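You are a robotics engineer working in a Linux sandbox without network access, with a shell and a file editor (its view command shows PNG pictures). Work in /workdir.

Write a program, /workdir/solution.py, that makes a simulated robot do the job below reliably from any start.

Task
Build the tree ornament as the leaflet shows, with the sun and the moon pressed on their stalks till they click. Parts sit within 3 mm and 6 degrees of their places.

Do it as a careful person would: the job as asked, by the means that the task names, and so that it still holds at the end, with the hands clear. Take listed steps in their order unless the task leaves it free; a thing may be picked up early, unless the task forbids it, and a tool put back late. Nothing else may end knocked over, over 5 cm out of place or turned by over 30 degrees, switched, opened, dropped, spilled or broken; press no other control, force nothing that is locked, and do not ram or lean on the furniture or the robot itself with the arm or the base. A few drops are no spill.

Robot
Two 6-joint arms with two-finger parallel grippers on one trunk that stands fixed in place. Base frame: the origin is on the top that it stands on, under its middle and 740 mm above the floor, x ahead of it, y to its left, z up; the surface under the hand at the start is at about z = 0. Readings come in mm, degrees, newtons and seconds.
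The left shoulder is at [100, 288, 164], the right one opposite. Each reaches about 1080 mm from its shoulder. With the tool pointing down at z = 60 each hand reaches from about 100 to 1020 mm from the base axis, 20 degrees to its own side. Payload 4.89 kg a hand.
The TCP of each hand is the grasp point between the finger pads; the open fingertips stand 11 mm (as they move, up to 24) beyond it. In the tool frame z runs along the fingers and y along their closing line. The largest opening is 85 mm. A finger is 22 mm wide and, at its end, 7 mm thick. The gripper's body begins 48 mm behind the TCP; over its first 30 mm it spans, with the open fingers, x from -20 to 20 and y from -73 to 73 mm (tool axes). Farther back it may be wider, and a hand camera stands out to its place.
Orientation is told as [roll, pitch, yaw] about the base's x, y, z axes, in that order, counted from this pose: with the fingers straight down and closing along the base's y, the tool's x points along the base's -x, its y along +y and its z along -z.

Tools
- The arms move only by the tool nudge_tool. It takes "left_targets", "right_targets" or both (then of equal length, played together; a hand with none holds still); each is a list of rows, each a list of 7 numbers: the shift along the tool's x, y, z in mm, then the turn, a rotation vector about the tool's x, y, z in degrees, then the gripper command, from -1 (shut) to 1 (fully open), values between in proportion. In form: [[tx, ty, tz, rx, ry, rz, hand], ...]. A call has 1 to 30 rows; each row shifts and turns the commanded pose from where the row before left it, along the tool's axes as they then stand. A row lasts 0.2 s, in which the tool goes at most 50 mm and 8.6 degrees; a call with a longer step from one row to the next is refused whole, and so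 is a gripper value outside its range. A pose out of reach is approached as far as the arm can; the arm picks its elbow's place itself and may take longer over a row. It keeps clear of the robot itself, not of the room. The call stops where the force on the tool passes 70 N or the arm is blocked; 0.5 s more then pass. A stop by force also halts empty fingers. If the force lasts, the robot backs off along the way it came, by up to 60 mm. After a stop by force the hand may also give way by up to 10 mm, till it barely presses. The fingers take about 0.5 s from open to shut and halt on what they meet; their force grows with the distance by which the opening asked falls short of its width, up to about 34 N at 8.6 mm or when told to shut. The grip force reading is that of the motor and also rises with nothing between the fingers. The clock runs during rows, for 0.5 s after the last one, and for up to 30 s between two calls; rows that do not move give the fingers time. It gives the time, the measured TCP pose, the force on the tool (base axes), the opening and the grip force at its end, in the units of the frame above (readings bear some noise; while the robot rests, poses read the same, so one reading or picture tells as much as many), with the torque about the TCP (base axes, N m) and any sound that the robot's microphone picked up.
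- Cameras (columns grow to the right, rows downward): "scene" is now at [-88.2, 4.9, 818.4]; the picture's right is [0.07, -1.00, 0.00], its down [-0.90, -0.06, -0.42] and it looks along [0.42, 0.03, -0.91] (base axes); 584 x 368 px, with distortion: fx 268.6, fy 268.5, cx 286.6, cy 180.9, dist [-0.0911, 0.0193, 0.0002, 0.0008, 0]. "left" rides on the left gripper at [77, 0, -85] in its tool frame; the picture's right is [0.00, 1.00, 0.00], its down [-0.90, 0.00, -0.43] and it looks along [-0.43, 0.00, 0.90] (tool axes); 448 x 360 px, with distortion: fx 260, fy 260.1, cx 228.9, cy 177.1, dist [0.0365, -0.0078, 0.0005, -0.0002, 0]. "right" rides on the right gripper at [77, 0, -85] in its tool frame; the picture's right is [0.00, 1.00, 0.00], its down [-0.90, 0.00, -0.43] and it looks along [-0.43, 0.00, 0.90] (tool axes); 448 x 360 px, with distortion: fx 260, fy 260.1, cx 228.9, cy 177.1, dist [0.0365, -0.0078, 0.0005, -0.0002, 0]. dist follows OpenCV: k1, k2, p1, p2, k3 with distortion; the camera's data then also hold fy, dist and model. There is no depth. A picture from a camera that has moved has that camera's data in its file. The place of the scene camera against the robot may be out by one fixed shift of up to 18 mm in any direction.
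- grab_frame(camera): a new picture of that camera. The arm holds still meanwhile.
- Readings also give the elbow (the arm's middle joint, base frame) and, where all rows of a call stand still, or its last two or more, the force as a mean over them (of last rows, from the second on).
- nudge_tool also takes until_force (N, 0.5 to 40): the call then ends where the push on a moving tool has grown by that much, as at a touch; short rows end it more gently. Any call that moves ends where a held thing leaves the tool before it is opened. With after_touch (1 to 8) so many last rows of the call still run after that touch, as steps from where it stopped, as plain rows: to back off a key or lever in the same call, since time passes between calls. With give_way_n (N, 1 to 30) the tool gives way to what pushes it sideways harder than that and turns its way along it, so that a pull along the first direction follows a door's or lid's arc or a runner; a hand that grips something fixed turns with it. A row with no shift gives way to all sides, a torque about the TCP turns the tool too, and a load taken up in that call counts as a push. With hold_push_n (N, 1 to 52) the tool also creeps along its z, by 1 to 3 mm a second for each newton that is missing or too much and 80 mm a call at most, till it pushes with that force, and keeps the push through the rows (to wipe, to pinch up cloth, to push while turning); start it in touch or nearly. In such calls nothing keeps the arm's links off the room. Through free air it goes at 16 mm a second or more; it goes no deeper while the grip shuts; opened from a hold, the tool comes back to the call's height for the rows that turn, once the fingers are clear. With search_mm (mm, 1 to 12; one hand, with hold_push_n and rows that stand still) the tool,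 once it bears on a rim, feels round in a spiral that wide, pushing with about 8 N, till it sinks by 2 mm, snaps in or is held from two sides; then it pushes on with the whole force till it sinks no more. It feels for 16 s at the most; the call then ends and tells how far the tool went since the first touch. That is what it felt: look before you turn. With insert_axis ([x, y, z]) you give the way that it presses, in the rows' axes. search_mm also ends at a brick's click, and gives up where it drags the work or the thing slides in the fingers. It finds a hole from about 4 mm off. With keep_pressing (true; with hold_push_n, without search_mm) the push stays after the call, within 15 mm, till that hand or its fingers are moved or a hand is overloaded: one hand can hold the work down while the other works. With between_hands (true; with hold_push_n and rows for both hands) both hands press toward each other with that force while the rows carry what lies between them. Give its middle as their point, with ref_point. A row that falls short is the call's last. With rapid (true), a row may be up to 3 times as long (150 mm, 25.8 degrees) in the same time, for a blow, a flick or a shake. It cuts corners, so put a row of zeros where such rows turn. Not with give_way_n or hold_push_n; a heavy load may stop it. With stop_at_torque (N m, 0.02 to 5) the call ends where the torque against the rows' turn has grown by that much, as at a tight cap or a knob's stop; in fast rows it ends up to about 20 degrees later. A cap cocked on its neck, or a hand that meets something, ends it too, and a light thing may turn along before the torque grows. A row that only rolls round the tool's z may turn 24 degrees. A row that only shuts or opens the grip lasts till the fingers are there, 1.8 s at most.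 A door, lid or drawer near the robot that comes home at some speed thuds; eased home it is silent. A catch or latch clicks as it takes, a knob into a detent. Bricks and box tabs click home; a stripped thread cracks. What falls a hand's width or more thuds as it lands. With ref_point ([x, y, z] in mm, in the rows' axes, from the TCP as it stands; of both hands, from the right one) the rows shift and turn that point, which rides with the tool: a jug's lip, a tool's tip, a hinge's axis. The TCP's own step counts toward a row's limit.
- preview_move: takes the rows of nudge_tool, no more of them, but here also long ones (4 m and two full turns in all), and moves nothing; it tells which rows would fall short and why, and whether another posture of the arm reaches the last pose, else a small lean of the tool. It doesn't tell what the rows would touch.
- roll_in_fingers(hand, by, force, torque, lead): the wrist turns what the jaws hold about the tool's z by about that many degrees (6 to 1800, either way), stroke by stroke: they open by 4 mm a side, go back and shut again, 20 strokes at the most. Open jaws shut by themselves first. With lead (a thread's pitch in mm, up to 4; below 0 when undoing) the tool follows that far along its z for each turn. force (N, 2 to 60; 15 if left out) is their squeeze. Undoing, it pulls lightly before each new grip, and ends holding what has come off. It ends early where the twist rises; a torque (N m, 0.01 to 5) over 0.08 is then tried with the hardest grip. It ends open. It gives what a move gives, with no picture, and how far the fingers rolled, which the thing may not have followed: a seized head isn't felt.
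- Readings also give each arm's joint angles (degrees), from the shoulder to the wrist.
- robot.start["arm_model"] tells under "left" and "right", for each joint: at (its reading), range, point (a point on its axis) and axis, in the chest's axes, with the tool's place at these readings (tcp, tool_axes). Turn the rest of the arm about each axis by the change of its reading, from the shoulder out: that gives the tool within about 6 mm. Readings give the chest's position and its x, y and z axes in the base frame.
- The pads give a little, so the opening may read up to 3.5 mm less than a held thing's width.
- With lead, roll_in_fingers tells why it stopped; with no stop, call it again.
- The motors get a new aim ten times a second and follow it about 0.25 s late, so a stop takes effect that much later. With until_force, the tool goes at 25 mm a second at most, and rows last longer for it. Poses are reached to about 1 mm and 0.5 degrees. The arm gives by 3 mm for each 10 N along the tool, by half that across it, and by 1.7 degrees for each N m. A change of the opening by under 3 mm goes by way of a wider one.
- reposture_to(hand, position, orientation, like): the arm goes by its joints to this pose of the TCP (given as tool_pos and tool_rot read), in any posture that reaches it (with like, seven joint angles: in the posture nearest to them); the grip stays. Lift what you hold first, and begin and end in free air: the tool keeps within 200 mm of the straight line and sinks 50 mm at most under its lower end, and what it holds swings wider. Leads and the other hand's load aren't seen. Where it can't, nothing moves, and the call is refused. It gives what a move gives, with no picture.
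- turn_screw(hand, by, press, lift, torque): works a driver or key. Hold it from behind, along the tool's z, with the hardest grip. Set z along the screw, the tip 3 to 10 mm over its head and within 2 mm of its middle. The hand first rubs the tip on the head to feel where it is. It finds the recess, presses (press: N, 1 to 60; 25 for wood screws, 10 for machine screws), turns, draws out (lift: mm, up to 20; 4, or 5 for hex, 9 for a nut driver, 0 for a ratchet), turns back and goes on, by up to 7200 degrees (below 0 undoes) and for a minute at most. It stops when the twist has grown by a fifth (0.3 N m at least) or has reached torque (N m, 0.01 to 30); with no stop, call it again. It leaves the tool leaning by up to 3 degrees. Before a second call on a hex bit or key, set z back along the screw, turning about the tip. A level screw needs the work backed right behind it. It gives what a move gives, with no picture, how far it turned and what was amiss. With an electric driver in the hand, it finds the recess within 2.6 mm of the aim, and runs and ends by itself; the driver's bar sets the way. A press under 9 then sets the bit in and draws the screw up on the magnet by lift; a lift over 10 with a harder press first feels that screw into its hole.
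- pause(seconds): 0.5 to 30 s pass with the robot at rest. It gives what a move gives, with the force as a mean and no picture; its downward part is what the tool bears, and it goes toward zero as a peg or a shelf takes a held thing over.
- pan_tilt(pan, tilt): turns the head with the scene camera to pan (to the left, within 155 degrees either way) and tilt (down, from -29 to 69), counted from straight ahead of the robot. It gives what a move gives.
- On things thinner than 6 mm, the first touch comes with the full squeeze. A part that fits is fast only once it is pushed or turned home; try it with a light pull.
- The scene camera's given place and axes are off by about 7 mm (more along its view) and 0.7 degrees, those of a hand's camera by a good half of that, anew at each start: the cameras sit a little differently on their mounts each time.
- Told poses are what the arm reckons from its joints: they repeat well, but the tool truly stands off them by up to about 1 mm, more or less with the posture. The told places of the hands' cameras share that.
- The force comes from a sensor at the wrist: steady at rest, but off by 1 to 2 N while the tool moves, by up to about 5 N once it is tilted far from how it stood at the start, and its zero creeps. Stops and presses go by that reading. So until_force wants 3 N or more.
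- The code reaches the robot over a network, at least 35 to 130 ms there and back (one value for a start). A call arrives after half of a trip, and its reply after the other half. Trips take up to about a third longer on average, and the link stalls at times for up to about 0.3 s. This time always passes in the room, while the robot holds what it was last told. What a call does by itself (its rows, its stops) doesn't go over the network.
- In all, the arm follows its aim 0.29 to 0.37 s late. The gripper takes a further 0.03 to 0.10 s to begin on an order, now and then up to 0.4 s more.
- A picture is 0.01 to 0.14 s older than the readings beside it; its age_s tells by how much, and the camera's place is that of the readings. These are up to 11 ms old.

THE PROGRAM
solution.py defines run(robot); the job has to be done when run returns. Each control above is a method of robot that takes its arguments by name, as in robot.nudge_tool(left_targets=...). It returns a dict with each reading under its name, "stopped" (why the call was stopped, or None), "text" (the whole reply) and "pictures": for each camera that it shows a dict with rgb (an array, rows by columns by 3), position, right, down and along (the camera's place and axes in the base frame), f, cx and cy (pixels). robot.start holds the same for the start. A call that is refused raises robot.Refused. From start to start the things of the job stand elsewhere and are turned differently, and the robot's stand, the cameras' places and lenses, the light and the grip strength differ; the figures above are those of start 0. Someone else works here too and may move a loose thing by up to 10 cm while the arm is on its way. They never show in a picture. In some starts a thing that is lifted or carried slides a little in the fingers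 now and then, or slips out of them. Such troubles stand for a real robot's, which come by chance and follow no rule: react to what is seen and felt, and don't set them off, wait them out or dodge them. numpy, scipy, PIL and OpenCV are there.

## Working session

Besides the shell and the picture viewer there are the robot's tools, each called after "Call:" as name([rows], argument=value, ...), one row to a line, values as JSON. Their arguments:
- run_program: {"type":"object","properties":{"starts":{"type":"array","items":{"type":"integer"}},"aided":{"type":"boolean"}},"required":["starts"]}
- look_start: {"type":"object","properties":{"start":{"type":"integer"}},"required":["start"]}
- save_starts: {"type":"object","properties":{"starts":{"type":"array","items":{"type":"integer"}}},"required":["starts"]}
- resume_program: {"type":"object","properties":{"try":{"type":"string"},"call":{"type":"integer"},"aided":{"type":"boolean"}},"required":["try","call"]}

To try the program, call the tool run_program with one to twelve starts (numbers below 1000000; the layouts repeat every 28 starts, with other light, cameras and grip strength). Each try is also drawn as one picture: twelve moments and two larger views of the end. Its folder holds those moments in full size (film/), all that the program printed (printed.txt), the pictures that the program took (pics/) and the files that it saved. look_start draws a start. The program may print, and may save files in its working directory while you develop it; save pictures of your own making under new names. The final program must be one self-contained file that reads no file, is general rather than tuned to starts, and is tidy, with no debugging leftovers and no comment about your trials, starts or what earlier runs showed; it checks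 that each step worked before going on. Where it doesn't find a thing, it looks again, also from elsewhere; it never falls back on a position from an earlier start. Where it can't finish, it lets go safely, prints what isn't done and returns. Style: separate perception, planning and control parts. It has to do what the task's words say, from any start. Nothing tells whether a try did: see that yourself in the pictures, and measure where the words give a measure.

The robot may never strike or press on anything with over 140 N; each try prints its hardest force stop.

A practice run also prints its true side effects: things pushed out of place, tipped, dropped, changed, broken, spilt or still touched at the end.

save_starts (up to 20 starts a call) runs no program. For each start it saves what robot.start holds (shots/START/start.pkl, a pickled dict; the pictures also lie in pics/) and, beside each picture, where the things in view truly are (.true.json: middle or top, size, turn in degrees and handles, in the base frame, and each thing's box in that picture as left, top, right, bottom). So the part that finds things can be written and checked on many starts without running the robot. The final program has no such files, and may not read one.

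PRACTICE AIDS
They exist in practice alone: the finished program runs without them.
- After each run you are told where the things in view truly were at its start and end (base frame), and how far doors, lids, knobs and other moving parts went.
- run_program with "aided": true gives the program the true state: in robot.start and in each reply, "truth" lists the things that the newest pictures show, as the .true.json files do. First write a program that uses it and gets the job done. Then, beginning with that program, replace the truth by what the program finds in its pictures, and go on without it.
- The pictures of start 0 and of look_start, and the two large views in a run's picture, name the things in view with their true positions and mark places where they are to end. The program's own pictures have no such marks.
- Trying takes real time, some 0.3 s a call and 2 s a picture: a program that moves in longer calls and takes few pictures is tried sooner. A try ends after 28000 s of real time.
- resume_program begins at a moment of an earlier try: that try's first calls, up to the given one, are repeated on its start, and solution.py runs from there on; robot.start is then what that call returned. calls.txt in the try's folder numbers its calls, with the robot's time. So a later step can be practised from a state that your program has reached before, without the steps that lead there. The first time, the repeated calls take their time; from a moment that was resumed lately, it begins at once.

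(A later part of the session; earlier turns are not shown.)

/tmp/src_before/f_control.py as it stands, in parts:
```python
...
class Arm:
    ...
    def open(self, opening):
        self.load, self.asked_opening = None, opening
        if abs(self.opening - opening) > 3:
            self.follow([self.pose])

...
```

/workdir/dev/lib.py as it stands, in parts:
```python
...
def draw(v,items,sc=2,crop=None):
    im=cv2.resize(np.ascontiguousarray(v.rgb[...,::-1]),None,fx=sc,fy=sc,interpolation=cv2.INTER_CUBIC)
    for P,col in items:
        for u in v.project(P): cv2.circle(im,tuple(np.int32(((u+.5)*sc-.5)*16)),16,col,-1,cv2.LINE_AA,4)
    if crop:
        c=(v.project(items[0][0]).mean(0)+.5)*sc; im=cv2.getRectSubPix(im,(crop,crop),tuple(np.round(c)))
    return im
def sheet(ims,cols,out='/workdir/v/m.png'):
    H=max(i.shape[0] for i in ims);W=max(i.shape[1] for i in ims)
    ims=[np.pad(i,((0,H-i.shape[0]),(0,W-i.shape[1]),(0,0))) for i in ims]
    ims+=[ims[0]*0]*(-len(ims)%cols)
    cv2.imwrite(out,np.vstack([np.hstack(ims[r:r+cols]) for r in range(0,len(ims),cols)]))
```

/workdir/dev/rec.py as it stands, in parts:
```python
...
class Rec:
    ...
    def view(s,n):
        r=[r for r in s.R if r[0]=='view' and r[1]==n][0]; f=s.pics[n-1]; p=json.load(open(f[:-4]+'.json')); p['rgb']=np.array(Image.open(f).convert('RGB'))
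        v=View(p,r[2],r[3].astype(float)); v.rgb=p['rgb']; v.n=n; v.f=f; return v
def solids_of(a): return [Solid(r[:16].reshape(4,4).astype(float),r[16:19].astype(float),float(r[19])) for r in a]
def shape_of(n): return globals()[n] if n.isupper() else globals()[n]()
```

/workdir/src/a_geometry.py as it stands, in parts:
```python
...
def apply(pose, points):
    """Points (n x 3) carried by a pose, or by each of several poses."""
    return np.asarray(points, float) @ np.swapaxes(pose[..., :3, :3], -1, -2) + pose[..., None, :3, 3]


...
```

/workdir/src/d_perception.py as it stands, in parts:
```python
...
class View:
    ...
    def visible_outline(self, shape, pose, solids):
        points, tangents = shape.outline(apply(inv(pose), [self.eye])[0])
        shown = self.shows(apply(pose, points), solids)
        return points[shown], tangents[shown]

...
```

Call:
run_program(starts=[56,57,58,59,60,61,62,63,64,65,66,67])

```text
start 56: the program ran to its end; ended at 697 s after 364 calls; force stops 0; side effects: none; picture: runs/020_start56/film.png
truly, at the start (base frame, mm): tall wooden tree half middle [335.0, 230.0, 66.0], turned -90.0 degrees; green resin tree half middle [335.0, -190.0, 72.0], turned -90.0 degrees; short wooden tree half middle [145.0, 230.0, 53.0], turned -90.0 degrees; teal resin tree half middle [145.0, -190.0, 54.0], turned -90.0 degrees; tall wooden tree half middle [240.0, 230.0, 66.0], turned -90.0 degrees; green resin tree half middle [240.0, -190.0, 72.0], turned -90.0 degrees; long walnut stalk middle [195.0, -275.0, 86.0], turned -90.0 degrees; orange sun ball middle [343.0, 69.0, 31.0], turned 43.0 degrees; white moon ball middle [7.0, 129.0, 13.0], turned 49.0 degrees; ornament leaflet middle [498.0, 51.0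, 133.0], turned -90.0 degrees; red t-shirt middle [518.0, 427.0, 31.0], its own corners (two of the hem, then the upper outer ends) [[595.0, 434.0, 1.0], [523.0, 424.0, 1.0], [467.0, 528.0, 1.0], [572.0, 352.0, 1.0]], the middle of its top edge [433.0, 451.0, 5.0], 20% lying open; blue ornament base middle [237.0, 20.0, 28.0], turned -90.0 degrees; ornament parts board middle [235.0, 20.0, 15.0], turned -90.0 degrees
truly, at the end (base frame, mm): tall wooden tree half middle [218.0, 115.0, 77.0], turned -90.0 degrees; green resin tree half middle [216.0, -76.0, 98.0], turned 0.0 degrees; short wooden tree half middle [209.0, 20.0, 64.0], turned -90.0 degrees; teal resin tree half middle [208.0, 21.0, 80.0], turned 0.0 degrees; tall wooden tree half middle [216.0, -76.0, 77.0], turned -90.0 degrees; green resin tree half middle [218.0, 115.0, 98.0], turned 0.0 degrees; long walnut stalk middle [277.0, 68.0, 97.0], turned -68.0 degrees; short walnut stalk middle [277.0, -28.0, 77.0], turned -149.0 degrees; orange sun ball middle [277.0, 68.0, 178.0], turned 44.0 degrees; white moon ball middle [277.0, -28.0, 133.0], turned 79.0 degrees; red t-shirt middle [518.0, 427.0, 31.0], its own corners (two of the hem, then the upper outer ends) [[595.0, 434.0, 1.0], [523.0, 424.0, 1.0], [467.0, 528.0, 1.0], [572.0, 352.0, 1.0]], the middle of its top edge [433.0, 451.0, 5.0], 20% lying open; ornament leaflet middle [498.0, 51.0, 133.0], turned -90.0 degrees
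Trying again: the long stalk did not go into its seat.
Trying again: the long stalk did not go into its seat.
Trying again: the long stalk is not where it was expected.
Trying again: the long stalk is not where it was expected.
Trying again: the long stalk has to be taken another way.
The ornament is built.

start 57: the program ran to its end; ended at 612 s after 352 calls; force stops 0; side effects: none; picture: runs/020_start57/film.png
truly, at the start (base frame, mm): tall wooden tree half middle [385.0, 230.0, 66.0], turned -90.0 degrees; green resin tree half middle [385.0, -190.0, 72.0], turned -90.0 degrees; short wooden tree half middle [195.0, 230.0, 53.0], turned -90.0 degrees; teal resin tree half middle [195.0, -190.0, 54.0], turned -90.0 degrees; tall wooden tree half middle [290.0, 230.0, 66.0], turned -90.0 degrees; green resin tree half middle [290.0, -190.0, 72.0], turned -90.0 degrees; long walnut stalk middle [245.0, -275.0, 86.0], turned -90.0 degrees; short walnut stalk middle [245.0, 315.0, 66.0], turned -90.0 degrees; orange sun ball middle [414.0, 145.0, 31.0], turned 101.0 degrees; white moon ball middle [323.0, 207.0, 27.0], turned -167.0 degrees; ornament leaflet middle [566.0, 47.0, 133.0], turned -89.0 degrees; red t-shirt middle [568.0, 427.0, 31.0], its own corners (two of the hem, then the upper outer ends) [[645.0, 434.0, 1.0], [573.0, 424.0, 1.0], [517.0, 528.0, 1.0], [622.0, 352.0, 1.0]], the middle of its top edge [483.0, 451.0, 5.0], 20% lying open; blue ornament base middle [287.0, 20.0, 28.0], turned -90.0 degrees; ornament parts board middle [285.0, 20.0, 15.0], turned -90.0 degrees
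truly, at the end (base frame, mm): tall wooden tree half middle [266.0, 115.0, 77.0], turned -90.0 degrees; green resin tree half middle [267.0, -75.0, 98.0], turned 0.0 degrees; short wooden tree half middle [258.0, 20.0, 64.0], turned -90.0 degrees; teal resin tree half middle [258.0, 20.0, 80.0], turned 0.0 degrees; tall wooden tree half middle [267.0, -75.0, 77.0], turned -90.0 degrees; green resin tree half middle [266.0, 115.0, 98.0], turned 0.0 degrees; long walnut stalk middle [327.0, 68.0, 97.0], turned -59.0 degrees; short walnut stalk middle [327.0, -28.0, 77.0], turned -150.0 degrees; orange sun ball middle [327.0, 68.0, 178.0], turned 86.0 degrees; white moon ball middle [327.0, -28.0, 133.0], turned 164.0 degrees; red t-shirt middle [568.0, 427.0, 31.0], its own corners (two of the hem, then the upper outer ends) [[645.0, 434.0, 1.0], [573.0, 424.0, 1.0], [517.0, 528.0, 1.0], [622.0, 352.0, 1.0]], the middle of its top edge [483.0, 451.0, 5.0], 20% lying open; ornament leaflet middle [566.0, 47.0, 133.0], turned -89.0 degrees
The ornament is built.

start 58: the program ran to its end; ended at 546 s after 297 calls; force stops 0; side effects: none; picture: runs/020_start58/film.png
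truly, at the start (base frame, mm): tall wooden tree half middle [435.0, 180.0, 66.0], turned -90.0 degrees; green resin tree half middle [435.0, -240.0, 72.0], turned -90.0 degrees; short wooden tree half middle [245.0, 180.0, 53.0], turned -90.0 degrees; teal resin tree half middle [245.0, -240.0, 54.0], turned -90.0 degrees; tall wooden tree half middle [340.0, 180.0, 66.0], turned -90.0 degrees; green resin tree half middle [340.0, -240.0, 72.0], turned -90.0 degrees; long walnut stalk middle [295.0, -325.0, 86.0], turned -90.0 degrees; short walnut stalk middle [295.0, 265.0, 66.0], turned -90.0 degrees; orange sun ball middle [101.0, 170.0, 18.0], turned -105.0 degrees; white moon ball middle [448.0, -62.0, 27.0], turned -81.0 degrees; ornament leaflet middle [623.0, -29.0, 133.0], turned -89.0 degrees; red t-shirt middle [617.0, 377.0, 31.0], its own corners (two of the hem, then the upper outer ends) [[695.0, 384.0, 1.0], [623.0, 374.0, 1.0], [566.0, 478.0, 1.0], [671.0, 302.0, 1.0]], the middle of its top edge [533.0, 401.0, 5.0], 20% lying open; blue ornament base middle [337.0, -30.0, 28.0], turned -90.0 degrees; ornament parts board middle [335.0, -30.0, 15.0], turned -90.0 degrees
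truly, at the end (base frame, mm): tall wooden tree half middle [316.0, 65.0, 77.0], turned -90.0 degrees; green resin tree half middle [317.0, -125.0, 98.0], turned 0.0 degrees; short wooden tree half middle [309.0, -30.0, 64.0], turned -90.0 degrees; teal resin tree half middle [308.0, -30.0, 80.0], turned 0.0 degrees; tall wooden tree half middle [317.0, -125.0, 77.0], turned -90.0 degrees; green resin tree half middle [316.0, 65.0, 98.0], turned 0.0 degrees; long walnut stalk middle [377.0, 18.0, 97.0], turned -32.0 degrees; short walnut stalk middle [377.0, -78.0, 77.0], turned -120.0 degrees; orange sun ball middle [377.0, 18.0, 178.0], turned 56.0 degrees; white moon ball middle [377.0, -78.0, 133.0], turned -81.0 degrees; red t-shirt middle [617.0, 377.0, 31.0], its own corners (two of the hem, then the upper outer ends) [[695.0, 384.0, 1.0], [623.0, 374.0, 1.0], [566.0, 478.0, 1.0], [671.0, 302.0, 1.0]], the middle of its top edge [533.0, 401.0, 5.0], 20% lying open
The ornament is built.

start 59: the program ran to its end; ended at 522 s after 289 calls; force stops 0; side effects: none; picture: runs/020_start59/film.png
truly, at the start (base frame, mm): tall wooden tree half middle [335.0, 230.0, 66.0], turned -90.0 degrees; green resin tree half middle [335.0, -190.0, 72.0], turned -90.0 degrees; short wooden tree half middle [145.0, 230.0, 53.0], turned -90.0 degrees; teal resin tree half middle [145.0, -190.0, 54.0], turned -90.0 degrees; tall wooden tree half middle [240.0, 230.0, 66.0], turned -90.0 degrees; green resin tree half middle [240.0, -190.0, 72.0], turned -90.0 degrees; long walnut stalk middle [195.0, -275.0, 86.0], turned -90.0 degrees; orange sun ball middle [105.0, -34.0, 31.0], turned 98.0 degrees; white moon ball middle [179.0,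 -225.0, 27.0], turned -21.0 degrees; red t-shirt middle [518.0, 427.0, 31.0], its own corners (two of the hem, then the upper outer ends) [[595.0, 434.0, 1.0], [523.0, 424.0, 1.0], [467.0, 528.0, 1.0], [572.0, 352.0, 1.0]], the middle of its top edge [433.0, 451.0, 5.0], 20% lying open; ornament leaflet middle [530.0, 27.0, 133.0], turned -91.0 degrees; blue ornament base middle [237.0, 20.0, 28.0], turned -90.0 degrees; ornament parts board middle [235.0, 20.0, 15.0], turned -90.0 degrees
truly, at the end (base frame, mm): tall wooden tree half middle [218.0, 115.0, 77.0], turned -90.0 degrees; green resin tree half middle [218.0, -75.0, 98.0], turned 0.0 degrees; short wooden tree half middle [210.0, 20.0, 64.0], turned -90.0 degrees; teal resin tree half middle [210.0, 20.0, 80.0], turned 0.0 degrees; tall wooden tree half middle [218.0, -75.0, 77.0], turned -90.0 degrees; green resin tree half middle [218.0, 114.0, 98.0], turned 0.0 degrees; long walnut stalk middle [277.0, 68.0, 97.0], turned -30.0 degrees; short walnut stalk middle [277.0, -28.0, 77.0], turned -151.0 degrees; orange sun ball middle [277.0, 68.0, 178.0], turned 82.0 degrees; white moon ball middle [277.0, -28.0, 133.0], turned -7.0 degrees; red t-shirt middle [518.0, 427.0, 31.0], its own corners (two of the hem, then the upper outer ends) [[595.0, 434.0, 1.0], [523.0, 424.0, 1.0], [467.0, 528.0, 1.0], [572.0, 352.0, 1.0]], the middle of its top edge [433.0, 451.0, 5.0], 20% lying open
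The ornament is built.

start 60: the program ran to its end; ended at 553 s after 306 calls; force stops 0; side effects: none; picture: runs/020_start60/film.png
truly, at the start (base frame, mm): tall wooden tree half middle [335.0, 230.0, 66.0], turned -90.0 degrees; green resin tree half middle [335.0, -190.0, 72.0], turned -90.0 degrees; short wooden tree half middle [145.0, 230.0, 53.0], turned -90.0 degrees; teal resin tree half middle [145.0, -190.0, 54.0], turned -90.0 degrees; tall wooden tree half middle [240.0, 230.0, 66.0], turned -90.0 degrees; green resin tree half middle [240.0, -190.0, 72.0], turned -90.0 degrees; long walnut stalk middle [195.0, -275.0, 86.0], turned -90.0 degrees; short walnut stalk middle [195.0, 315.0, 66.0], turned -90.0 degrees; orange sun ball middle [34.0, 136.0, 17.0], turned -107.0 degrees; white moon ball middle [296.0, -269.0, 27.0], turned 3.0 degrees; ornament leaflet middle [516.0, 29.0, 133.0], turned -90.0 degrees; blue ornament base middle [237.0, 20.0, 28.0], turned -90.0 degrees; ornament parts board middle [235.0, 20.0, 15.0], turned -90.0 degrees; red t-shirt middle [518.0, 427.0, 31.0], its own corners (two of the hem, then the upper outer ends) [[595.0, 434.0, 1.0], [523.0, 424.0, 1.0], [467.0, 528.0, 1.0], [572.0, 352.0, 1.0]], the middle of its top edge [433.0, 451.0, 5.0], 20% lying open
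truly, at the end (base frame, mm): tall wooden tree half middle [217.0, 115.0, 77.0], turned -90.0 degrees; green resin tree half middle [218.0, -75.0, 98.0], turned 0.0 degrees; short wooden tree half middle [209.0, 20.0, 64.0], turned -90.0 degrees; teal resin tree half middle [209.0, 20.0, 80.0], turned 0.0 degrees; tall wooden tree half middle [218.0, -75.0, 77.0], turned -90.0 degrees; green resin tree half middle [216.0, 115.0, 98.0], turned 0.0 degrees; long walnut stalk middle [277.0, 68.0, 97.0], turned -30.0 degrees; short walnut stalk middle [277.0, -28.0, 77.0], turned -149.0 degrees; orange sun ball middle [277.0, 68.0, 178.0], turned -76.0 degrees; white moon ball middle [277.0, -28.0, 133.0], turned 31.0 degrees; red t-shirt middle [518.0, 427.0, 31.0], its own corners (two of the hem, then the upper outer ends) [[595.0, 434.0, 1.0], [523.0, 424.0, 1.0], [467.0, 528.0, 1.0], [572.0, 352.0, 1.0]], the middle of its top edge [433.0, 451.0, 5.0], 20% lying open; ornament leaflet middle [516.0, 29.0, 133.0], turned -90.0 degrees
The ornament is built.

start 61: the program ran to its end; ended at 620 s after 330 calls; force stops 0; side effects: none; picture: runs/020_start61/film.png
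truly, at the start (base frame, mm): tall wooden tree half middle [335.0, 230.0, 66.0], turned -90.0 degrees; green resin tree half middle [335.0, -190.0, 72.0], turned -90.0 degrees; short wooden tree half middle [145.0, 230.0, 53.0], turned -90.0 degrees; teal resin tree half middle [145.0, -190.0, 54.0], turned -90.0 degrees; tall wooden tree half middle [240.0, 230.0, 66.0], turned -90.0 degrees; green resin tree half middle [240.0, -190.0, 72.0], turned -90.0 degrees; long walnut stalk middle [195.0, -275.0, 86.0], turned -90.0 degrees; short walnut stalk middle [195.0, 315.0, 66.0], turned -90.0 degrees; orange sun ball middle [92.0, -167.0, 31.0], turned -38.0 degrees; white moon ball middle [107.0, 257.0, 27.0], turned 53.0 degrees; ornament leaflet middle [514.0, 50.0, 133.0], turned -85.0 degrees; red t-shirt middle [517.0, 427.0, 31.0], its own corners (two of the hem, then the upper outer ends) [[595.0, 434.0, 1.0], [523.0, 424.0, 1.0], [466.0, 528.0, 1.0], [571.0, 352.0, 1.0]], the middle of its top edge [433.0, 451.0, 5.0], 20% lying open; blue ornament base middle [237.0, 20.0, 28.0], turned -90.0 degrees; ornament parts board middle [235.0, 20.0, 15.0], turned -90.0 degrees
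truly, at the end (base frame, mm): tall wooden tree half middle [217.0, 115.0, 77.0], turned -90.0 degrees; green resin tree half middle [218.0, -75.0, 98.0], turned 0.0 degrees; short wooden tree half middle [209.0, 20.0, 64.0], turned -90.0 degrees; teal resin tree half middle [209.0, 20.0, 80.0], turned 0.0 degrees; tall wooden tree half middle [218.0, -75.0, 77.0], turned -90.0 degrees; green resin tree half middle [217.0, 115.0, 98.0], turned 0.0 degrees; long walnut stalk middle [277.0, 68.0, 97.0], turned -30.0 degrees; short walnut stalk middle [277.0, -28.0, 77.0], turned -150.0 degrees; orange sun ball middle [277.0, 68.0, 178.0], turned -39.0 degrees; white moon ball middle [277.0, -28.0, 133.0], turned 39.0 degrees; red t-shirt middle [517.0, 427.0, 31.0], its own corners (two of the hem, then the upper outer ends) [[595.0, 434.0, 1.0], [523.0, 424.0, 1.0], [466.0, 528.0, 1.0], [571.0, 352.0, 1.0]], the middle of its top edge [433.0, 451.0, 5.0], 20% lying open; ornament leaflet middle [514.0, 50.0, 133.0], turned -85.0 degrees
Trying again: the long stalk does not sit right.
The ornament is built.

start 62: the program ran to its end; ended at 515 s after 291 calls; force stops 0; side effects: none; picture: runs/020_start62/film.png
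truly, at the start (base frame, mm): tall wooden tree half middle [385.0, 180.0, 66.0], turned -90.0 degrees; green resin tree half middle [385.0, -240.0, 72.0], turned -90.0 degrees; short wooden tree half middle [195.0, 180.0, 53.0], turned -90.0 degrees; teal resin tree half middle [195.0, -240.0, 54.0], turned -90.0 degrees; tall wooden tree half middle [290.0, 180.0, 66.0], turned -90.0 degrees; green resin tree half middle [290.0, -240.0, 72.0], turned -90.0 degrees; long walnut stalk middle [245.0, -325.0, 86.0], turned -90.0 degrees; short walnut stalk middle [245.0, 265.0, 66.0], turned -90.0 degrees; orange sun ball middle [83.0, 77.0, 17.0], turned 95.0 degrees; white moon ball middle [404.0, 87.0, 27.0], turned 18.0 degrees; ornament leaflet middle [554.0, -65.0, 133.0], turned -87.0 degrees; red t-shirt middle [568.0, 377.0, 31.0], its own corners (two of the hem, then the upper outer ends) [[645.0, 384.0, 1.0], [573.0, 374.0, 1.0], [517.0, 478.0, 1.0], [622.0, 302.0, 1.0]], the middle of its top edge [483.0, 401.0, 5.0], 20% lying open; blue ornament base middle [287.0, -30.0, 28.0], turned -90.0 degrees; ornament parts board middle [285.0, -30.0, 15.0], turned -90.0 degrees
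truly, at the end (base frame, mm): tall wooden tree half middle [266.0, 65.0, 77.0], turned -90.0 degrees; green resin tree half middle [267.0, -124.0, 98.0], turned 0.0 degrees; short wooden tree half middle [258.0, -30.0, 64.0], turned -90.0 degrees; teal resin tree half middle [259.0, -29.0, 80.0], turned 0.0 degrees; tall wooden tree half middle [267.0, -125.0, 77.0], turned -90.0 degrees; green resin tree half middle [266.0, 65.0, 98.0], turned 0.0 degrees; long walnut stalk middle [326.0, 18.0, 97.0], turned -30.0 degrees; short walnut stalk middle [326.0, -78.0, 77.0], turned -120.0 degrees; orange sun ball middle [326.0, 18.0, 178.0], turned 126.0 degrees; white moon ball middle [326.0, -78.0, 133.0], turned 3.0 degrees; red t-shirt middle [568.0, 377.0, 31.0], its own corners (two of the hem, then the upper outer ends) [[645.0, 384.0, 1.0], [573.0, 374.0, 1.0], [517.0, 478.0, 1.0], [622.0, 302.0, 1.0]], the middle of its top edge [483.0, 401.0, 5.0], 20% lying open; ornament leaflet middle [554.0, -65.0, 133.0], turned -87.0 degrees
The ornament is built.

start 63: the program ran to its end; ended at 602 s after 320 calls; force stops 0; side effects: none; picture: runs/020_start63/film.png
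truly, at the start (base frame, mm): tall wooden tree half middle [385.0, 130.0, 66.0], turned -90.0 degrees; green resin tree half middle [385.0, -290.0, 72.0], turned -90.0 degrees; short wooden tree half middle [195.0, 130.0, 53.0], turned -90.0 degrees; teal resin tree half middle [195.0, -290.0, 54.0], turned -90.0 degrees; tall wooden tree half middle [290.0, 130.0, 66.0], turned -90.0 degrees; green resin tree half middle [290.0, -290.0, 72.0], turned -90.0 degrees; long walnut stalk middle [245.0, -375.0, 86.0], turned -90.0 degrees; short walnut stalk middle [245.0, 215.0, 66.0], turned -90.0 degrees; orange sun ball middle [358.0, 222.0, 31.0], turned -69.0 degrees; white moon ball middle [340.0, -456.0, 13.0], turned -134.0 degrees; ornament leaflet middle [552.0, -77.0, 133.0], turned -89.0 degrees; red t-shirt middle [568.0, 327.0, 31.0], its own corners (two of the hem, then the upper outer ends) [[645.0, 334.0, 1.0], [573.0, 324.0, 1.0], [517.0, 428.0, 1.0], [622.0, 252.0, 1.0]], the middle of its top edge [483.0, 351.0, 5.0], 20% lying open; blue ornament base middle [287.0, -80.0, 28.0], turned -90.0 degrees; ornament parts board middle [285.0, -80.0, 15.0], turned -90.0 degrees
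truly, at the end (base frame, mm): tall wooden tree half middle [266.0, 15.0, 77.0], turned -90.0 degrees; green resin tree half middle [268.0, -175.0, 98.0], turned 1.0 degrees; short wooden tree half middle [260.0, -80.0, 64.0], turned -90.0 degrees; teal resin tree half middle [260.0, -81.0, 80.0], turned 0.0 degrees; tall wooden tree half middle [268.0, -175.0, 77.0], turned -90.0 degrees; green resin tree half middle [266.0, 15.0, 98.0], turned 0.0 degrees; long walnut stalk middle [327.0, -32.0, 97.0], turned -30.0 degrees; short walnut stalk middle [327.0, -128.0, 77.0], turned -120.0 degrees; orange sun ball middle [327.0, -32.0, 178.0], turned -100.0 degrees; white moon ball middle [327.0, -128.0, 133.0], turned -47.0 degrees; red t-shirt middle [568.0, 327.0, 31.0], its own corners (two of the hem, then the upper outer ends) [[645.0, 334.0, 1.0], [573.0, 324.0, 1.0], [517.0, 428.0, 1.0], [622.0, 252.0, 1.0]], the middle of its top edge [483.0, 351.0, 5.0], 20% lying open; ornament leaflet middle [552.0, -77.0, 133.0], turned -89.0 degrees
Trying again: the moon has to be taken another way.
The ornament is built.

start 64: the program ran to its end; ended at 545 s after 320 calls; force stops 0; side effects: none; picture: runs/020_start64/film.png
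truly, at the start (base frame, mm): tall wooden tree half middle [385.0, 180.0, 66.0], turned -90.0 degrees; green resin tree half middle [385.0, -240.0, 72.0], turned -90.0 degrees; short wooden tree half middle [195.0, 180.0, 53.0], turned -90.0 degrees; teal resin tree half middle [195.0, -240.0, 54.0], turned -90.0 degrees; tall wooden tree half middle [290.0, 180.0, 66.0], turned -90.0 degrees; green resin tree half middle [290.0, -240.0, 72.0], turned -90.0 degrees; long walnut stalk middle [245.0, -325.0, 86.0], turned -90.0 degrees; short walnut stalk middle [245.0, 265.0, 66.0], turned -90.0 degrees; white moon ball middle [338.0, -212.0, 27.0], turned -103.0 degrees; ornament leaflet middle [559.0, -64.0, 133.0], turned -90.0 degrees; red t-shirt middle [567.0, 377.0, 31.0], its own corners (two of the hem, then the upper outer ends) [[645.0, 384.0, 1.0], [573.0, 374.0, 1.0], [516.0, 478.0, 1.0], [621.0, 302.0, 1.0]], the middle of its top edge [483.0, 401.0, 5.0], 20% lying open; blue ornament base middle [287.0, -30.0, 28.0], turned -90.0 degrees; ornament parts board middle [285.0, -30.0, 15.0], turned -90.0 degrees
truly, at the end (base frame, mm): tall wooden tree half middle [268.0, 65.0, 77.0], turned -90.0 degrees; green resin tree half middle [268.0, -125.0, 98.0], turned 0.0 degrees; short wooden tree half middle [259.0, -30.0, 64.0], turned -90.0 degrees; teal resin tree half middle [259.0, -29.0, 80.0], turned 0.0 degrees; tall wooden tree half middle [268.0, -125.0, 77.0], turned -90.0 degrees; green resin tree half middle [268.0, 65.0, 98.0], turned 0.0 degrees; long walnut stalk middle [327.0, 18.0, 97.0], turned -31.0 degrees; short walnut stalk middle [327.0, -77.0, 77.0], turned -120.0 degrees; orange sun ball middle [327.0, 18.0, 178.0],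 turned -138.0 degrees; white moon ball middle [327.0, -77.0, 133.0], turned -87.0 degrees; red t-shirt middle [567.0, 377.0, 31.0], its own corners (two of the hem, then the upper outer ends) [[645.0, 384.0, 1.0], [573.0, 374.0, 1.0], [516.0, 478.0, 1.0], [621.0, 302.0, 1.0]], the middle of its top edge [483.0, 401.0, 5.0], 20% lying open; ornament leaflet middle [559.0, -64.0, 133.0], turned -90.0 degrees
The ornament is built.

start 65: the program ran to its end; ended at 538 s after 304 calls; force stops 0; side effects: none; picture: runs/020_start65/film.png
truly, at the start (base frame, mm): tall wooden tree half middle [335.0, 230.0, 66.0], turned -90.0 degrees; green resin tree half middle [335.0, -190.0, 72.0], turned -90.0 degrees; short wooden tree half middle [145.0, 230.0, 53.0], turned -90.0 degrees; teal resin tree half middle [145.0, -190.0, 54.0], turned -90.0 degrees; tall wooden tree half middle [240.0, 230.0, 66.0], turned -90.0 degrees; green resin tree half middle [240.0, -190.0, 72.0], turned -90.0 degrees; long walnut stalk middle [195.0, -275.0, 86.0], turned -90.0 degrees; short walnut stalk middle [195.0, 315.0, 66.0], turned -90.0 degrees; orange sun ball middle [99.0, 144.0, 31.0], turned -8.0 degrees; white moon ball middle [376.0, -259.0, 27.0], turned 20.0 degrees; ornament leaflet middle [524.0, 12.0, 133.0], turned -89.0 degrees; red t-shirt middle [518.0, 427.0, 31.0], its own corners (two of the hem, then the upper outer ends) [[595.0, 434.0, 1.0], [523.0, 424.0, 1.0], [467.0, 528.0, 1.0], [572.0, 352.0, 1.0]], the middle of its top edge [433.0, 451.0, 5.0], 20% lying open; blue ornament base middle [237.0, 20.0, 28.0], turned -90.0 degrees; ornament parts board middle [235.0, 20.0, 15.0], turned -90.0 degrees
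truly, at the end (base frame, mm): tall wooden tree half middle [218.0, 115.0, 77.0], turned -90.0 degrees; green resin tree half middle [217.0, -75.0, 98.0], turned 0.0 degrees; short wooden tree half middle [210.0, 20.0, 64.0], turned -90.0 degrees; teal resin tree half middle [210.0, 20.0, 80.0], turned 0.0 degrees; tall wooden tree half middle [217.0, -75.0, 77.0], turned -90.0 degrees; green resin tree half middle [218.0, 115.0, 98.0], turned 0.0 degrees; long walnut stalk middle [277.0, 68.0, 97.0], turned -30.0 degrees; short walnut stalk middle [277.0, -28.0, 77.0], turned -150.0 degrees; orange sun ball middle [277.0, 68.0, 178.0], turned 7.0 degrees; white moon ball middle [277.0, -28.0, 133.0], turned 63.0 degrees; red t-shirt middle [518.0, 427.0, 31.0], its own corners (two of the hem, then the upper outer ends) [[595.0, 434.0, 1.0], [523.0, 424.0, 1.0], [467.0, 528.0, 1.0], [572.0, 352.0, 1.0]], the middle of its top edge [433.0, 451.0, 5.0], 20% lying open
The ornament is built.

start 66: the program ran to its end; ended at 665 s after 347 calls; force stops 0; side effects: none; picture: runs/020_start66/film.png
truly, at the start (base frame, mm): tall wooden tree half middle [435.0, 130.0, 66.0], turned -90.0 degrees; green resin tree half middle [435.0, -290.0, 72.0], turned -90.0 degrees; short wooden tree half middle [245.0, 130.0, 53.0], turned -90.0 degrees; teal resin tree half middle [245.0, -290.0, 54.0], turned -90.0 degrees; tall wooden tree half middle [340.0, 130.0, 66.0], turned -90.0 degrees; green resin tree half middle [340.0, -290.0, 72.0], turned -90.0 degrees; long walnut stalk middle [295.0, -375.0, 86.0], turned -90.0 degrees; short walnut stalk middle [295.0, 215.0, 66.0], turned -90.0 degrees; orange sun ball middle [466.0,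 -101.0, 31.0], turned -63.0 degrees; white moon ball middle [545.0, -319.0, 13.0], turned -84.0 degrees; red t-shirt middle [617.0, 327.0, 31.0], its own corners (two of the hem, then the upper outer ends) [[695.0, 334.0, 1.0], [623.0, 324.0, 1.0], [567.0, 428.0, 1.0], [671.0, 252.0, 1.0]], the middle of its top edge [533.0, 351.0, 5.0], 20% lying open; ornament leaflet middle [607.0, -83.0, 133.0], turned -91.0 degrees; blue ornament base middle [337.0, -80.0, 28.0], turned -90.0 degrees; ornament parts board middle [335.0, -80.0, 15.0], turned -90.0 degrees
truly, at the end (base frame, mm): tall wooden tree half middle [317.0, 16.0, 77.0], turned -90.0 degrees; green resin tree half middle [317.0, -174.0, 98.0], turned 0.0 degrees; short wooden tree half middle [308.0, -79.0, 64.0], turned -90.0 degrees; teal resin tree half middle [308.0, -79.0, 80.0], turned 0.0 degrees; tall wooden tree half middle [316.0, -174.0, 77.0], turned -90.0 degrees; green resin tree half middle [317.0, 16.0, 98.0], turned 0.0 degrees; long walnut stalk middle [377.0, -31.0, 97.0], turned -30.0 degrees; short walnut stalk middle [377.0, -127.0, 77.0], turned -119.0 degrees; orange sun ball middle [377.0, -31.0, 178.0], turned -47.0 degrees; white moon ball middle [377.0, -127.0, 133.0], turned 31.0 degrees; red t-shirt middle [617.0, 327.0, 31.0], its own corners (two of the hem, then the upper outer ends) [[695.0, 334.0, 1.0], [623.0, 324.0, 1.0], [567.0, 428.0, 1.0], [671.0, 252.0, 1.0]], the middle of its top edge [533.0, 351.0, 5.0], 20% lying open; ornament leaflet middle [607.0, -83.0, 133.0], turned -91.0 degrees
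Trying again: the moon has to be taken another way.
Trying again: the moon has to be taken another way.
The ornament is built.

start 67: the program ran to its end; ended at 560 s after 303 calls; force stops 0; side effects: none; picture: runs/020_start67/film.png
truly, at the start (base frame, mm): tall wooden tree half middle [435.0, 180.0, 66.0], turned -90.0 degrees; green resin tree half middle [435.0, -240.0, 72.0], turned -90.0 degrees; short wooden tree half middle [245.0, 180.0, 53.0], turned -90.0 degrees; teal resin tree half middle [245.0, -240.0, 54.0], turned -90.0 degrees; tall wooden tree half middle [340.0, 180.0, 66.0], turned -90.0 degrees; green resin tree half middle [340.0, -240.0, 72.0], turned -90.0 degrees; long walnut stalk middle [295.0, -325.0, 86.0], turned -90.0 degrees; short walnut stalk middle [295.0, 265.0, 66.0], turned -90.0 degrees; orange sun ball middle [162.0, 189.0, 17.0], turned -126.0 degrees; white moon ball middle [196.0, -270.0, 27.0], turned 79.0 degrees; red t-shirt middle [618.0, 377.0, 31.0], its own corners (two of the hem, then the upper outer ends) [[695.0, 384.0, 1.0], [623.0, 374.0, 1.0], [567.0, 478.0, 1.0], [672.0, 302.0, 1.0]], the middle of its top edge [533.0, 401.0, 5.0], 20% lying open; ornament leaflet middle [608.0, -62.0, 133.0], turned -92.0 degrees; blue ornament base middle [337.0, -30.0, 28.0], turned -90.0 degrees; ornament parts board middle [335.0, -30.0, 15.0], turned -90.0 degrees
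truly, at the end (base frame, mm): tall wooden tree half middle [316.0, 65.0, 77.0], turned -90.0 degrees; green resin tree half middle [316.0, -126.0, 98.0], turned 0.0 degrees; short wooden tree half middle [308.0, -30.0, 64.0], turned -90.0 degrees; teal resin tree half middle [308.0, -31.0, 80.0], turned 0.0 degrees; tall wooden tree half middle [316.0, -125.0, 77.0], turned -90.0 degrees; green resin tree half middle [316.0, 65.0, 98.0], turned 0.0 degrees; long walnut stalk middle [377.0, 18.0, 97.0], turned -32.0 degrees; short walnut stalk middle [377.0, -78.0, 77.0], turned -120.0 degrees; orange sun ball middle [377.0, 18.0, 178.0], turned -127.0 degrees; white moon ball middle [377.0, -78.0, 133.0], turned 94.0 degrees; red t-shirt middle [618.0, 377.0, 31.0], its own corners (two of the hem, then the upper outer ends) [[695.0, 384.0, 1.0], [623.0, 374.0, 1.0], [567.0, 478.0, 1.0], [672.0, 302.0, 1.0]], the middle of its top edge [533.0, 401.0, 5.0], 20% lying open; ornament leaflet middle [608.0, -62.0, 133.0], turned -92.0 degrees
Trying again: the right resin half did not go into its seat.
The ornament is built.
```

```bash
cd /workdir; python dev/sum.py 020; cat dev/lg.sh
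```

```text
020_start56 364 697s CPU 35 OK F9 72:search 73:long stalk did not go into its seat. 87:search 88:long stalk did not go into its seat. 95:long stalk is not where it was expected. 102:long stalk is not where it was expected. 106:long stalk has to be taken another way. 258:search
020_start57 352 612s CPU 35 OK F11 246:search
020_start58 297 546s CPU 29 OK F4 167:search 199:fit(TALL_WOOD 0.54)
020_start59 289 522s CPU 28 OK F4
020_start60 306 553s CPU 31 OK F12 46:search 175:search 224:search
020_start61 330 620s CPU 32 OK F4 79:long stalk does not sit right.
020_start62 291 515s CPU 29 OK F13 161:search
020_start63 320 602s CPU 42 OK F12 101:moon has to be taken another way. 179:fit(SHORT_WOOD 0.52) 238:search
020_start64 320 545s CPU 30 OK F3 214:search
020_start65 304 538s CPU 30 OK F2 174:search
020_start66 347 665s CPU 36 OK F9 46:search 109:moon has to be taken another way. 132:moon has to be taken another way. 241:search
020_start67 303 560s CPU 31 OK F8 280:search 281:right resin half did not go into its seat.
#!/bin/bash
# lg.sh run from to
awk -v a=$2 -v b=$3 '$1>=a && $1<=b' /workdir/runs/$1/log.txt | grep -v "look_round\|park.travel\|\.look" | sed 's/hardest press.*//; s/  */ /g; s/deliver\.//; s/mount\.//; s/stopped in row//' | cut -c1-${4:-200}
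```

```bash
cd /workdir; dev/lg.sh 020_start56 54 128 190
```

```text
61 109s FIT LONG_STALK [15, 16] agree 0.66 moved [ 0.5 -0.4 0.1] [ 0. -0.3 -0. ]
61 109s SEEN long stalk [ 194.4 -274.6 85.4] tilt 0.2
62 112s r pick.take.travel [ 194. -274.3 192.3] F [ 0. -0.4 0.5] op 20.0 0.0 
63 114s r pick.take.line [ 194.2 -274.8 145.8] F [-0.8 0.2 0.7] op 20.0 0.0 
64 116s r pick.take.line [ 194.3 -275. 134.3] F [-0.2 -0.3 0.5] op 20.0 0.0 
65 117s r pick.take.shut_on [ 194.3 -275. 134.3] F [-0.2 -0.6 0.6] op 12.0 24.8 
66 119s r take.draw_back.line [ 193.8 -274.9 177.2] F [-0.6 0.1 0.1] op 11.6 24.6 long stalk [ 194.1 -274.8 128.4] tilt 0.3 
67 123s r insert.travel [276.5 69.2 188.9] F [-0.2 0.2 0.3] op 11.6 24.4 long stalk [276.5 69.2 140.1] tilt 0.0 
68 124s r insert.line [276.6 69.1 188.9] F [0.1 0.4 0.6] op 11.6 25.3 long stalk [276.6 69.1 140.1] tilt 0.0 
69 124s FIT Base [17] agree 0.99 moved [ 0.7 -1.8 0.7] [-0. 0. -0.1]
69 124s SEEN ornament base [236.8 19.4 28.7] tilt 0.1
70 126s r insert.push_home.line [276.9 66.5 172.7] F [-0.2 -0.2 0.6] op 11.6 24.4 long stalk [276.9 66.5 123.9] tilt 0.0 
71 127s r insert.push_home.line [277.1 67.1 167.1] F [0.1 0.4 1.7] op 11.6 24.7 long stalk [277.1 67.2 118.3] tilt 0.1  5 TOUCH
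72 145s r insert.push_home.feel_for_hole [279. 67.3 164.9] F [-1.7 0.5 8.4] op 11.6 24.8 long stalk [279. 67.4 116.1] tilt 0.1 the right tool went since the first touch: [1.8, 0.1, -2.2]
73 146s r insert.line [277.7 66.6 185.8] F [-0.2 0.4 0.1] op 11.6 25.4 long stalk [277.6 66.7 137. ] tilt 0.1 
73 146s PRINT Trying again: the long stalk did not go into its seat.
74 149s r inspect_grip.travel [328.9 -39.5 429.3] F [ 0. 0.4 -0.4] op 11.6 24.8 long stalk [329. -39.5 380.5] tilt 0.1 
80 158s FIT LONG_STALK [18, 19] agree 0.69 moved [-0.6 0. 2.7] [-0.1 0.1 -0. ]
80 158s SEEN long stalk [328.5 -39.4 383.2] tilt 0.1
82 165s r insert.travel [277.3 66.6 187.1] F [0. 0.2 0.9] op 11.6 24.5 long stalk [276.9 66.7 141. ] tilt 0.1 
83 166s r insert.line [277.2 66.6 187.1] F [0.2 0.1 1. ] op 11.6 25.2 long stalk [276.8 66.7 141. ] tilt 0.1 
84 166s FIT Base [20] agree 0.93 moved [ 0.2 0.4 -0. ] [-0. -0. 0.1]
84 166s SEEN ornament base [237. 19.8 28.7] tilt 0.1
85 168s r insert.push_home.line [277.2 67.6 170.2] F [ 0.3 -0.2 0.6] op 11.6 24.3 long stalk [276.8 67.7 124.1] tilt 0.1 
86 170s r insert.push_home.line [277.6 67.8 166.6] F [0.5 0.2 1.8] op 11.6 24.8 long stalk [277.3 68. 120.5] tilt 0.1  4 TOUCH
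87 187s r insert.push_home.feel_for_hole [280.2 68.2 164.3] F [-0.6 -0.3 7.7] op 11.6 24.4 long stalk [279.8 68.4 118.2] tilt 0.1 the right tool went since the first touch: [2.4, 0.4, -2.0]
88 189s r insert.line [277.1 67.2 183.6] F [-0.1 0. 0.5] op 11.6 25.3 long stalk [276.7 67.4 137.5] tilt 0.1 
88 189s PRINT Trying again: the long stalk did not go into its seat.
89 191s r inspect_grip.travel [329.6 -39.8 426. ] F [ 0. -0.4 0.3] op 11.6 24.8 long stalk [329.3 -39.6 379.9] tilt 0.1 
95 200s FIT LONG_STALK [21, 22] agree 0.12 moved [ 5.4 0. -4.7] [-0. 0.8 -0. ]
95 200s FIT LONG_STALK [21, 22] agree 0.25 moved [-13.9 -0.8 11.4] [ 0.2 1.1 -0. ]
95 200s PRINT Trying again: the long stalk is not where it was expected.
96 201s r inspect_grip.travel [330.7 -39.8 426.1] F [-0.2 0.1 0.1] op 11.6 24.7 long stalk [330.4 -39.6 380. ] tilt 0.1 
102 208s FIT LONG_STALK [23, 24] agree 0.37 moved [-2.7 0. -2.1] [ 0.1 1.1 -0. ]
102 208s FIT LONG_STALK [23, 24] agree 0.23 moved [-8.5 -0.8 -2.9] [ 0.1 0.9 -0. ]
102 208s PRINT Trying again: the long stalk is not where it was expected.
103 212s r set_down.travel [ 191.7 -275.3 176.9] F [-0.4 -0.2 0.4] op 11.6 24.7 long stalk [ 191.7 -275.3 130.8] tilt 0.4 
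104 214s r set_down.lower_and_release.line [ 192.1 -275.1 169.2] F [0.5 0.3 1.7] op 11.6 24.5 long stalk [ 192.2 -275. 123.1] tilt 0.3  5 TOUCH
105 215s r set_down.lower_and_release.release [ 191.3 -275.1 169.3] F [0. 0.1 0.5] op 19.6 0.0 
106 217s r lower_and_release.draw_back.line [ 191.1 -275.1 213.8] F [-0.3 0. 0.2] op 19.6 0.1 
106 217s PRINT Trying again: the long stalk has to be taken another way.
113 228s FIT LONG_STALK [25, 26] agree 0.38 moved [ 4.7 0.6 -4.2] [-7.9 15.3 -0.4]
113 228s FIT LONG_STALK [25, 26] agree 0.89 moved [ 0.8 -1. -28.7] [-6.2 16.2 11.5]
113 228s SEEN long stalk [ 212.1 -266.3 91.1] tilt 17.7
114 232s r pick.take.travel [ 228.1 -262.9 196.2] F [-1.1 -0.1 0.2] op 19.6 0.1 
115 235s r pick.take.line [ 226.5 -260.1 148.6] F [-0.6 0.1 0.6] op 19.6 0.1 
116 236s r pick.take.line [ 225.4 -260.1 137.6] F [-0.9 -0.3 0.6] op 19.6 0.0 
117 237s r pick.take.shut_on [ 225.4 -259.8 137.6] F [-1.1 1.1 0.2] op 12.0 24.6 
118 239s r take.draw_back.line [ 227.5 -261.9 180.1] F [-0.5 0.2 -0.2] op 12.0 24.4 long stalk [ 214.2 -268.9 133.7] tilt 17.9 
119 246s r inspect_grip.travel [325.5 -98.5 377.3] F [-0.4 0.3 0. ] op 12.0 24.8 long stalk [ 323.2 -101. 328.6] tilt 4.0 
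120 249s r inspect_grip.travel [329.3 -41. 429.9] F [-0.2 -0.1 0. ] op 12.0 24.8 long stalk [329.3 -40.7 381.1] tilt 0.3 
126 259s FIT LONG_STALK [27, 28] agree 0.79 moved [ 0.9 -0. 0.4] [-0. -0.1 0. ]
126 259s SEEN long stalk [330.1 -40.8 381.5] tilt 0.3
128 265s r insert.travel [275.6 66.7 188.6] F [-0.2 -0.1 0.6] op 12.0 24.6 long stalk [276.1 67. 140.2] tilt 0.1 
```

```bash
cd /workdir; cat dev/rec.py; ls runs/020_start56/pics | head -30 | tr '\n' ' '
```

```text
exec(open('/workdir/dev/lib.py').read())
from PIL import Image
class Rec:
    def __init__(s,d):
        s.d=d if os.path.isdir(d) else glob.glob(f'/workdir/runs/{d}')[0]; s.R=pickle.load(open(s.d+'/rec.dat','rb'))
        s.pics=sorted([f for f in glob.glob(s.d+'/pics/*.png') if not os.path.basename(f).startswith('000_')],key=lambda f:int(os.path.basename(f).split('_')[0]))
        s.fits=[r for r in s.R if r[0]=='fit']; s.spots=[r for r in s.R if r[0]=='spot']
    def view(s,n):
        r=[r for r in s.R if r[0]=='view' and r[1]==n][0]; f=s.pics[n-1]; p=json.load(open(f[:-4]+'.json')); p['rgb']=np.array(Image.open(f).convert('RGB'))
        v=View(p,r[2],r[3].astype(float)); v.rgb=p['rgb']; v.n=n; v.f=f; return v
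def solids_of(a): return [Solid(r[:16].reshape(4,4).astype(float),r[16:19].astype(float),float(r[19])) for r in a]
def shape_of(n): return globals()[n] if n.isupper() else globals()[n]()
000_left.json 000_left.png 000_right.json 000_right.png 000_scene.json 000_scene.png 005_scene.json 005_scene.png 009_right.json 009_right.png 013_right.json 013_right.png 016_right.json 016_right.png 020_right.json 020_right.png 025_left.json 025_left.png 029_left.json 029_left.png 033_left.json 033_left.png 036_left.json 036_left.png 040_left.json 040_left.png 044_left.json 044_left.png 054_left.json 054_left.png 
```

```bash
cd /workdir; export OMP_NUM_THREADS=1; cat > /tmp/t1.py <<'P'
exec(open('/workdir/dev/rec.py').read())
r=Rec('020_start56'); ims=[]
for f in r.fits:
    if f[1] in (80,95,102) and f[5][0]==5:
        _,k,ns,nm,pose,slack,sol,ms,_=f; sh=shape_of(nm); S=solids_of(sol)
        for n in ns:
            v=r.view(n); P,_=v.visible_outline(sh,pose,S); ims.append(draw(v,[(apply(pose,P),(0,255,0))],sc=1.5)[:, 100:600])
sheet([ims[i] for i in (0,2,4,1,3,5)],3)
P
python /tmp/t1.py
```

```text
(no output)
```

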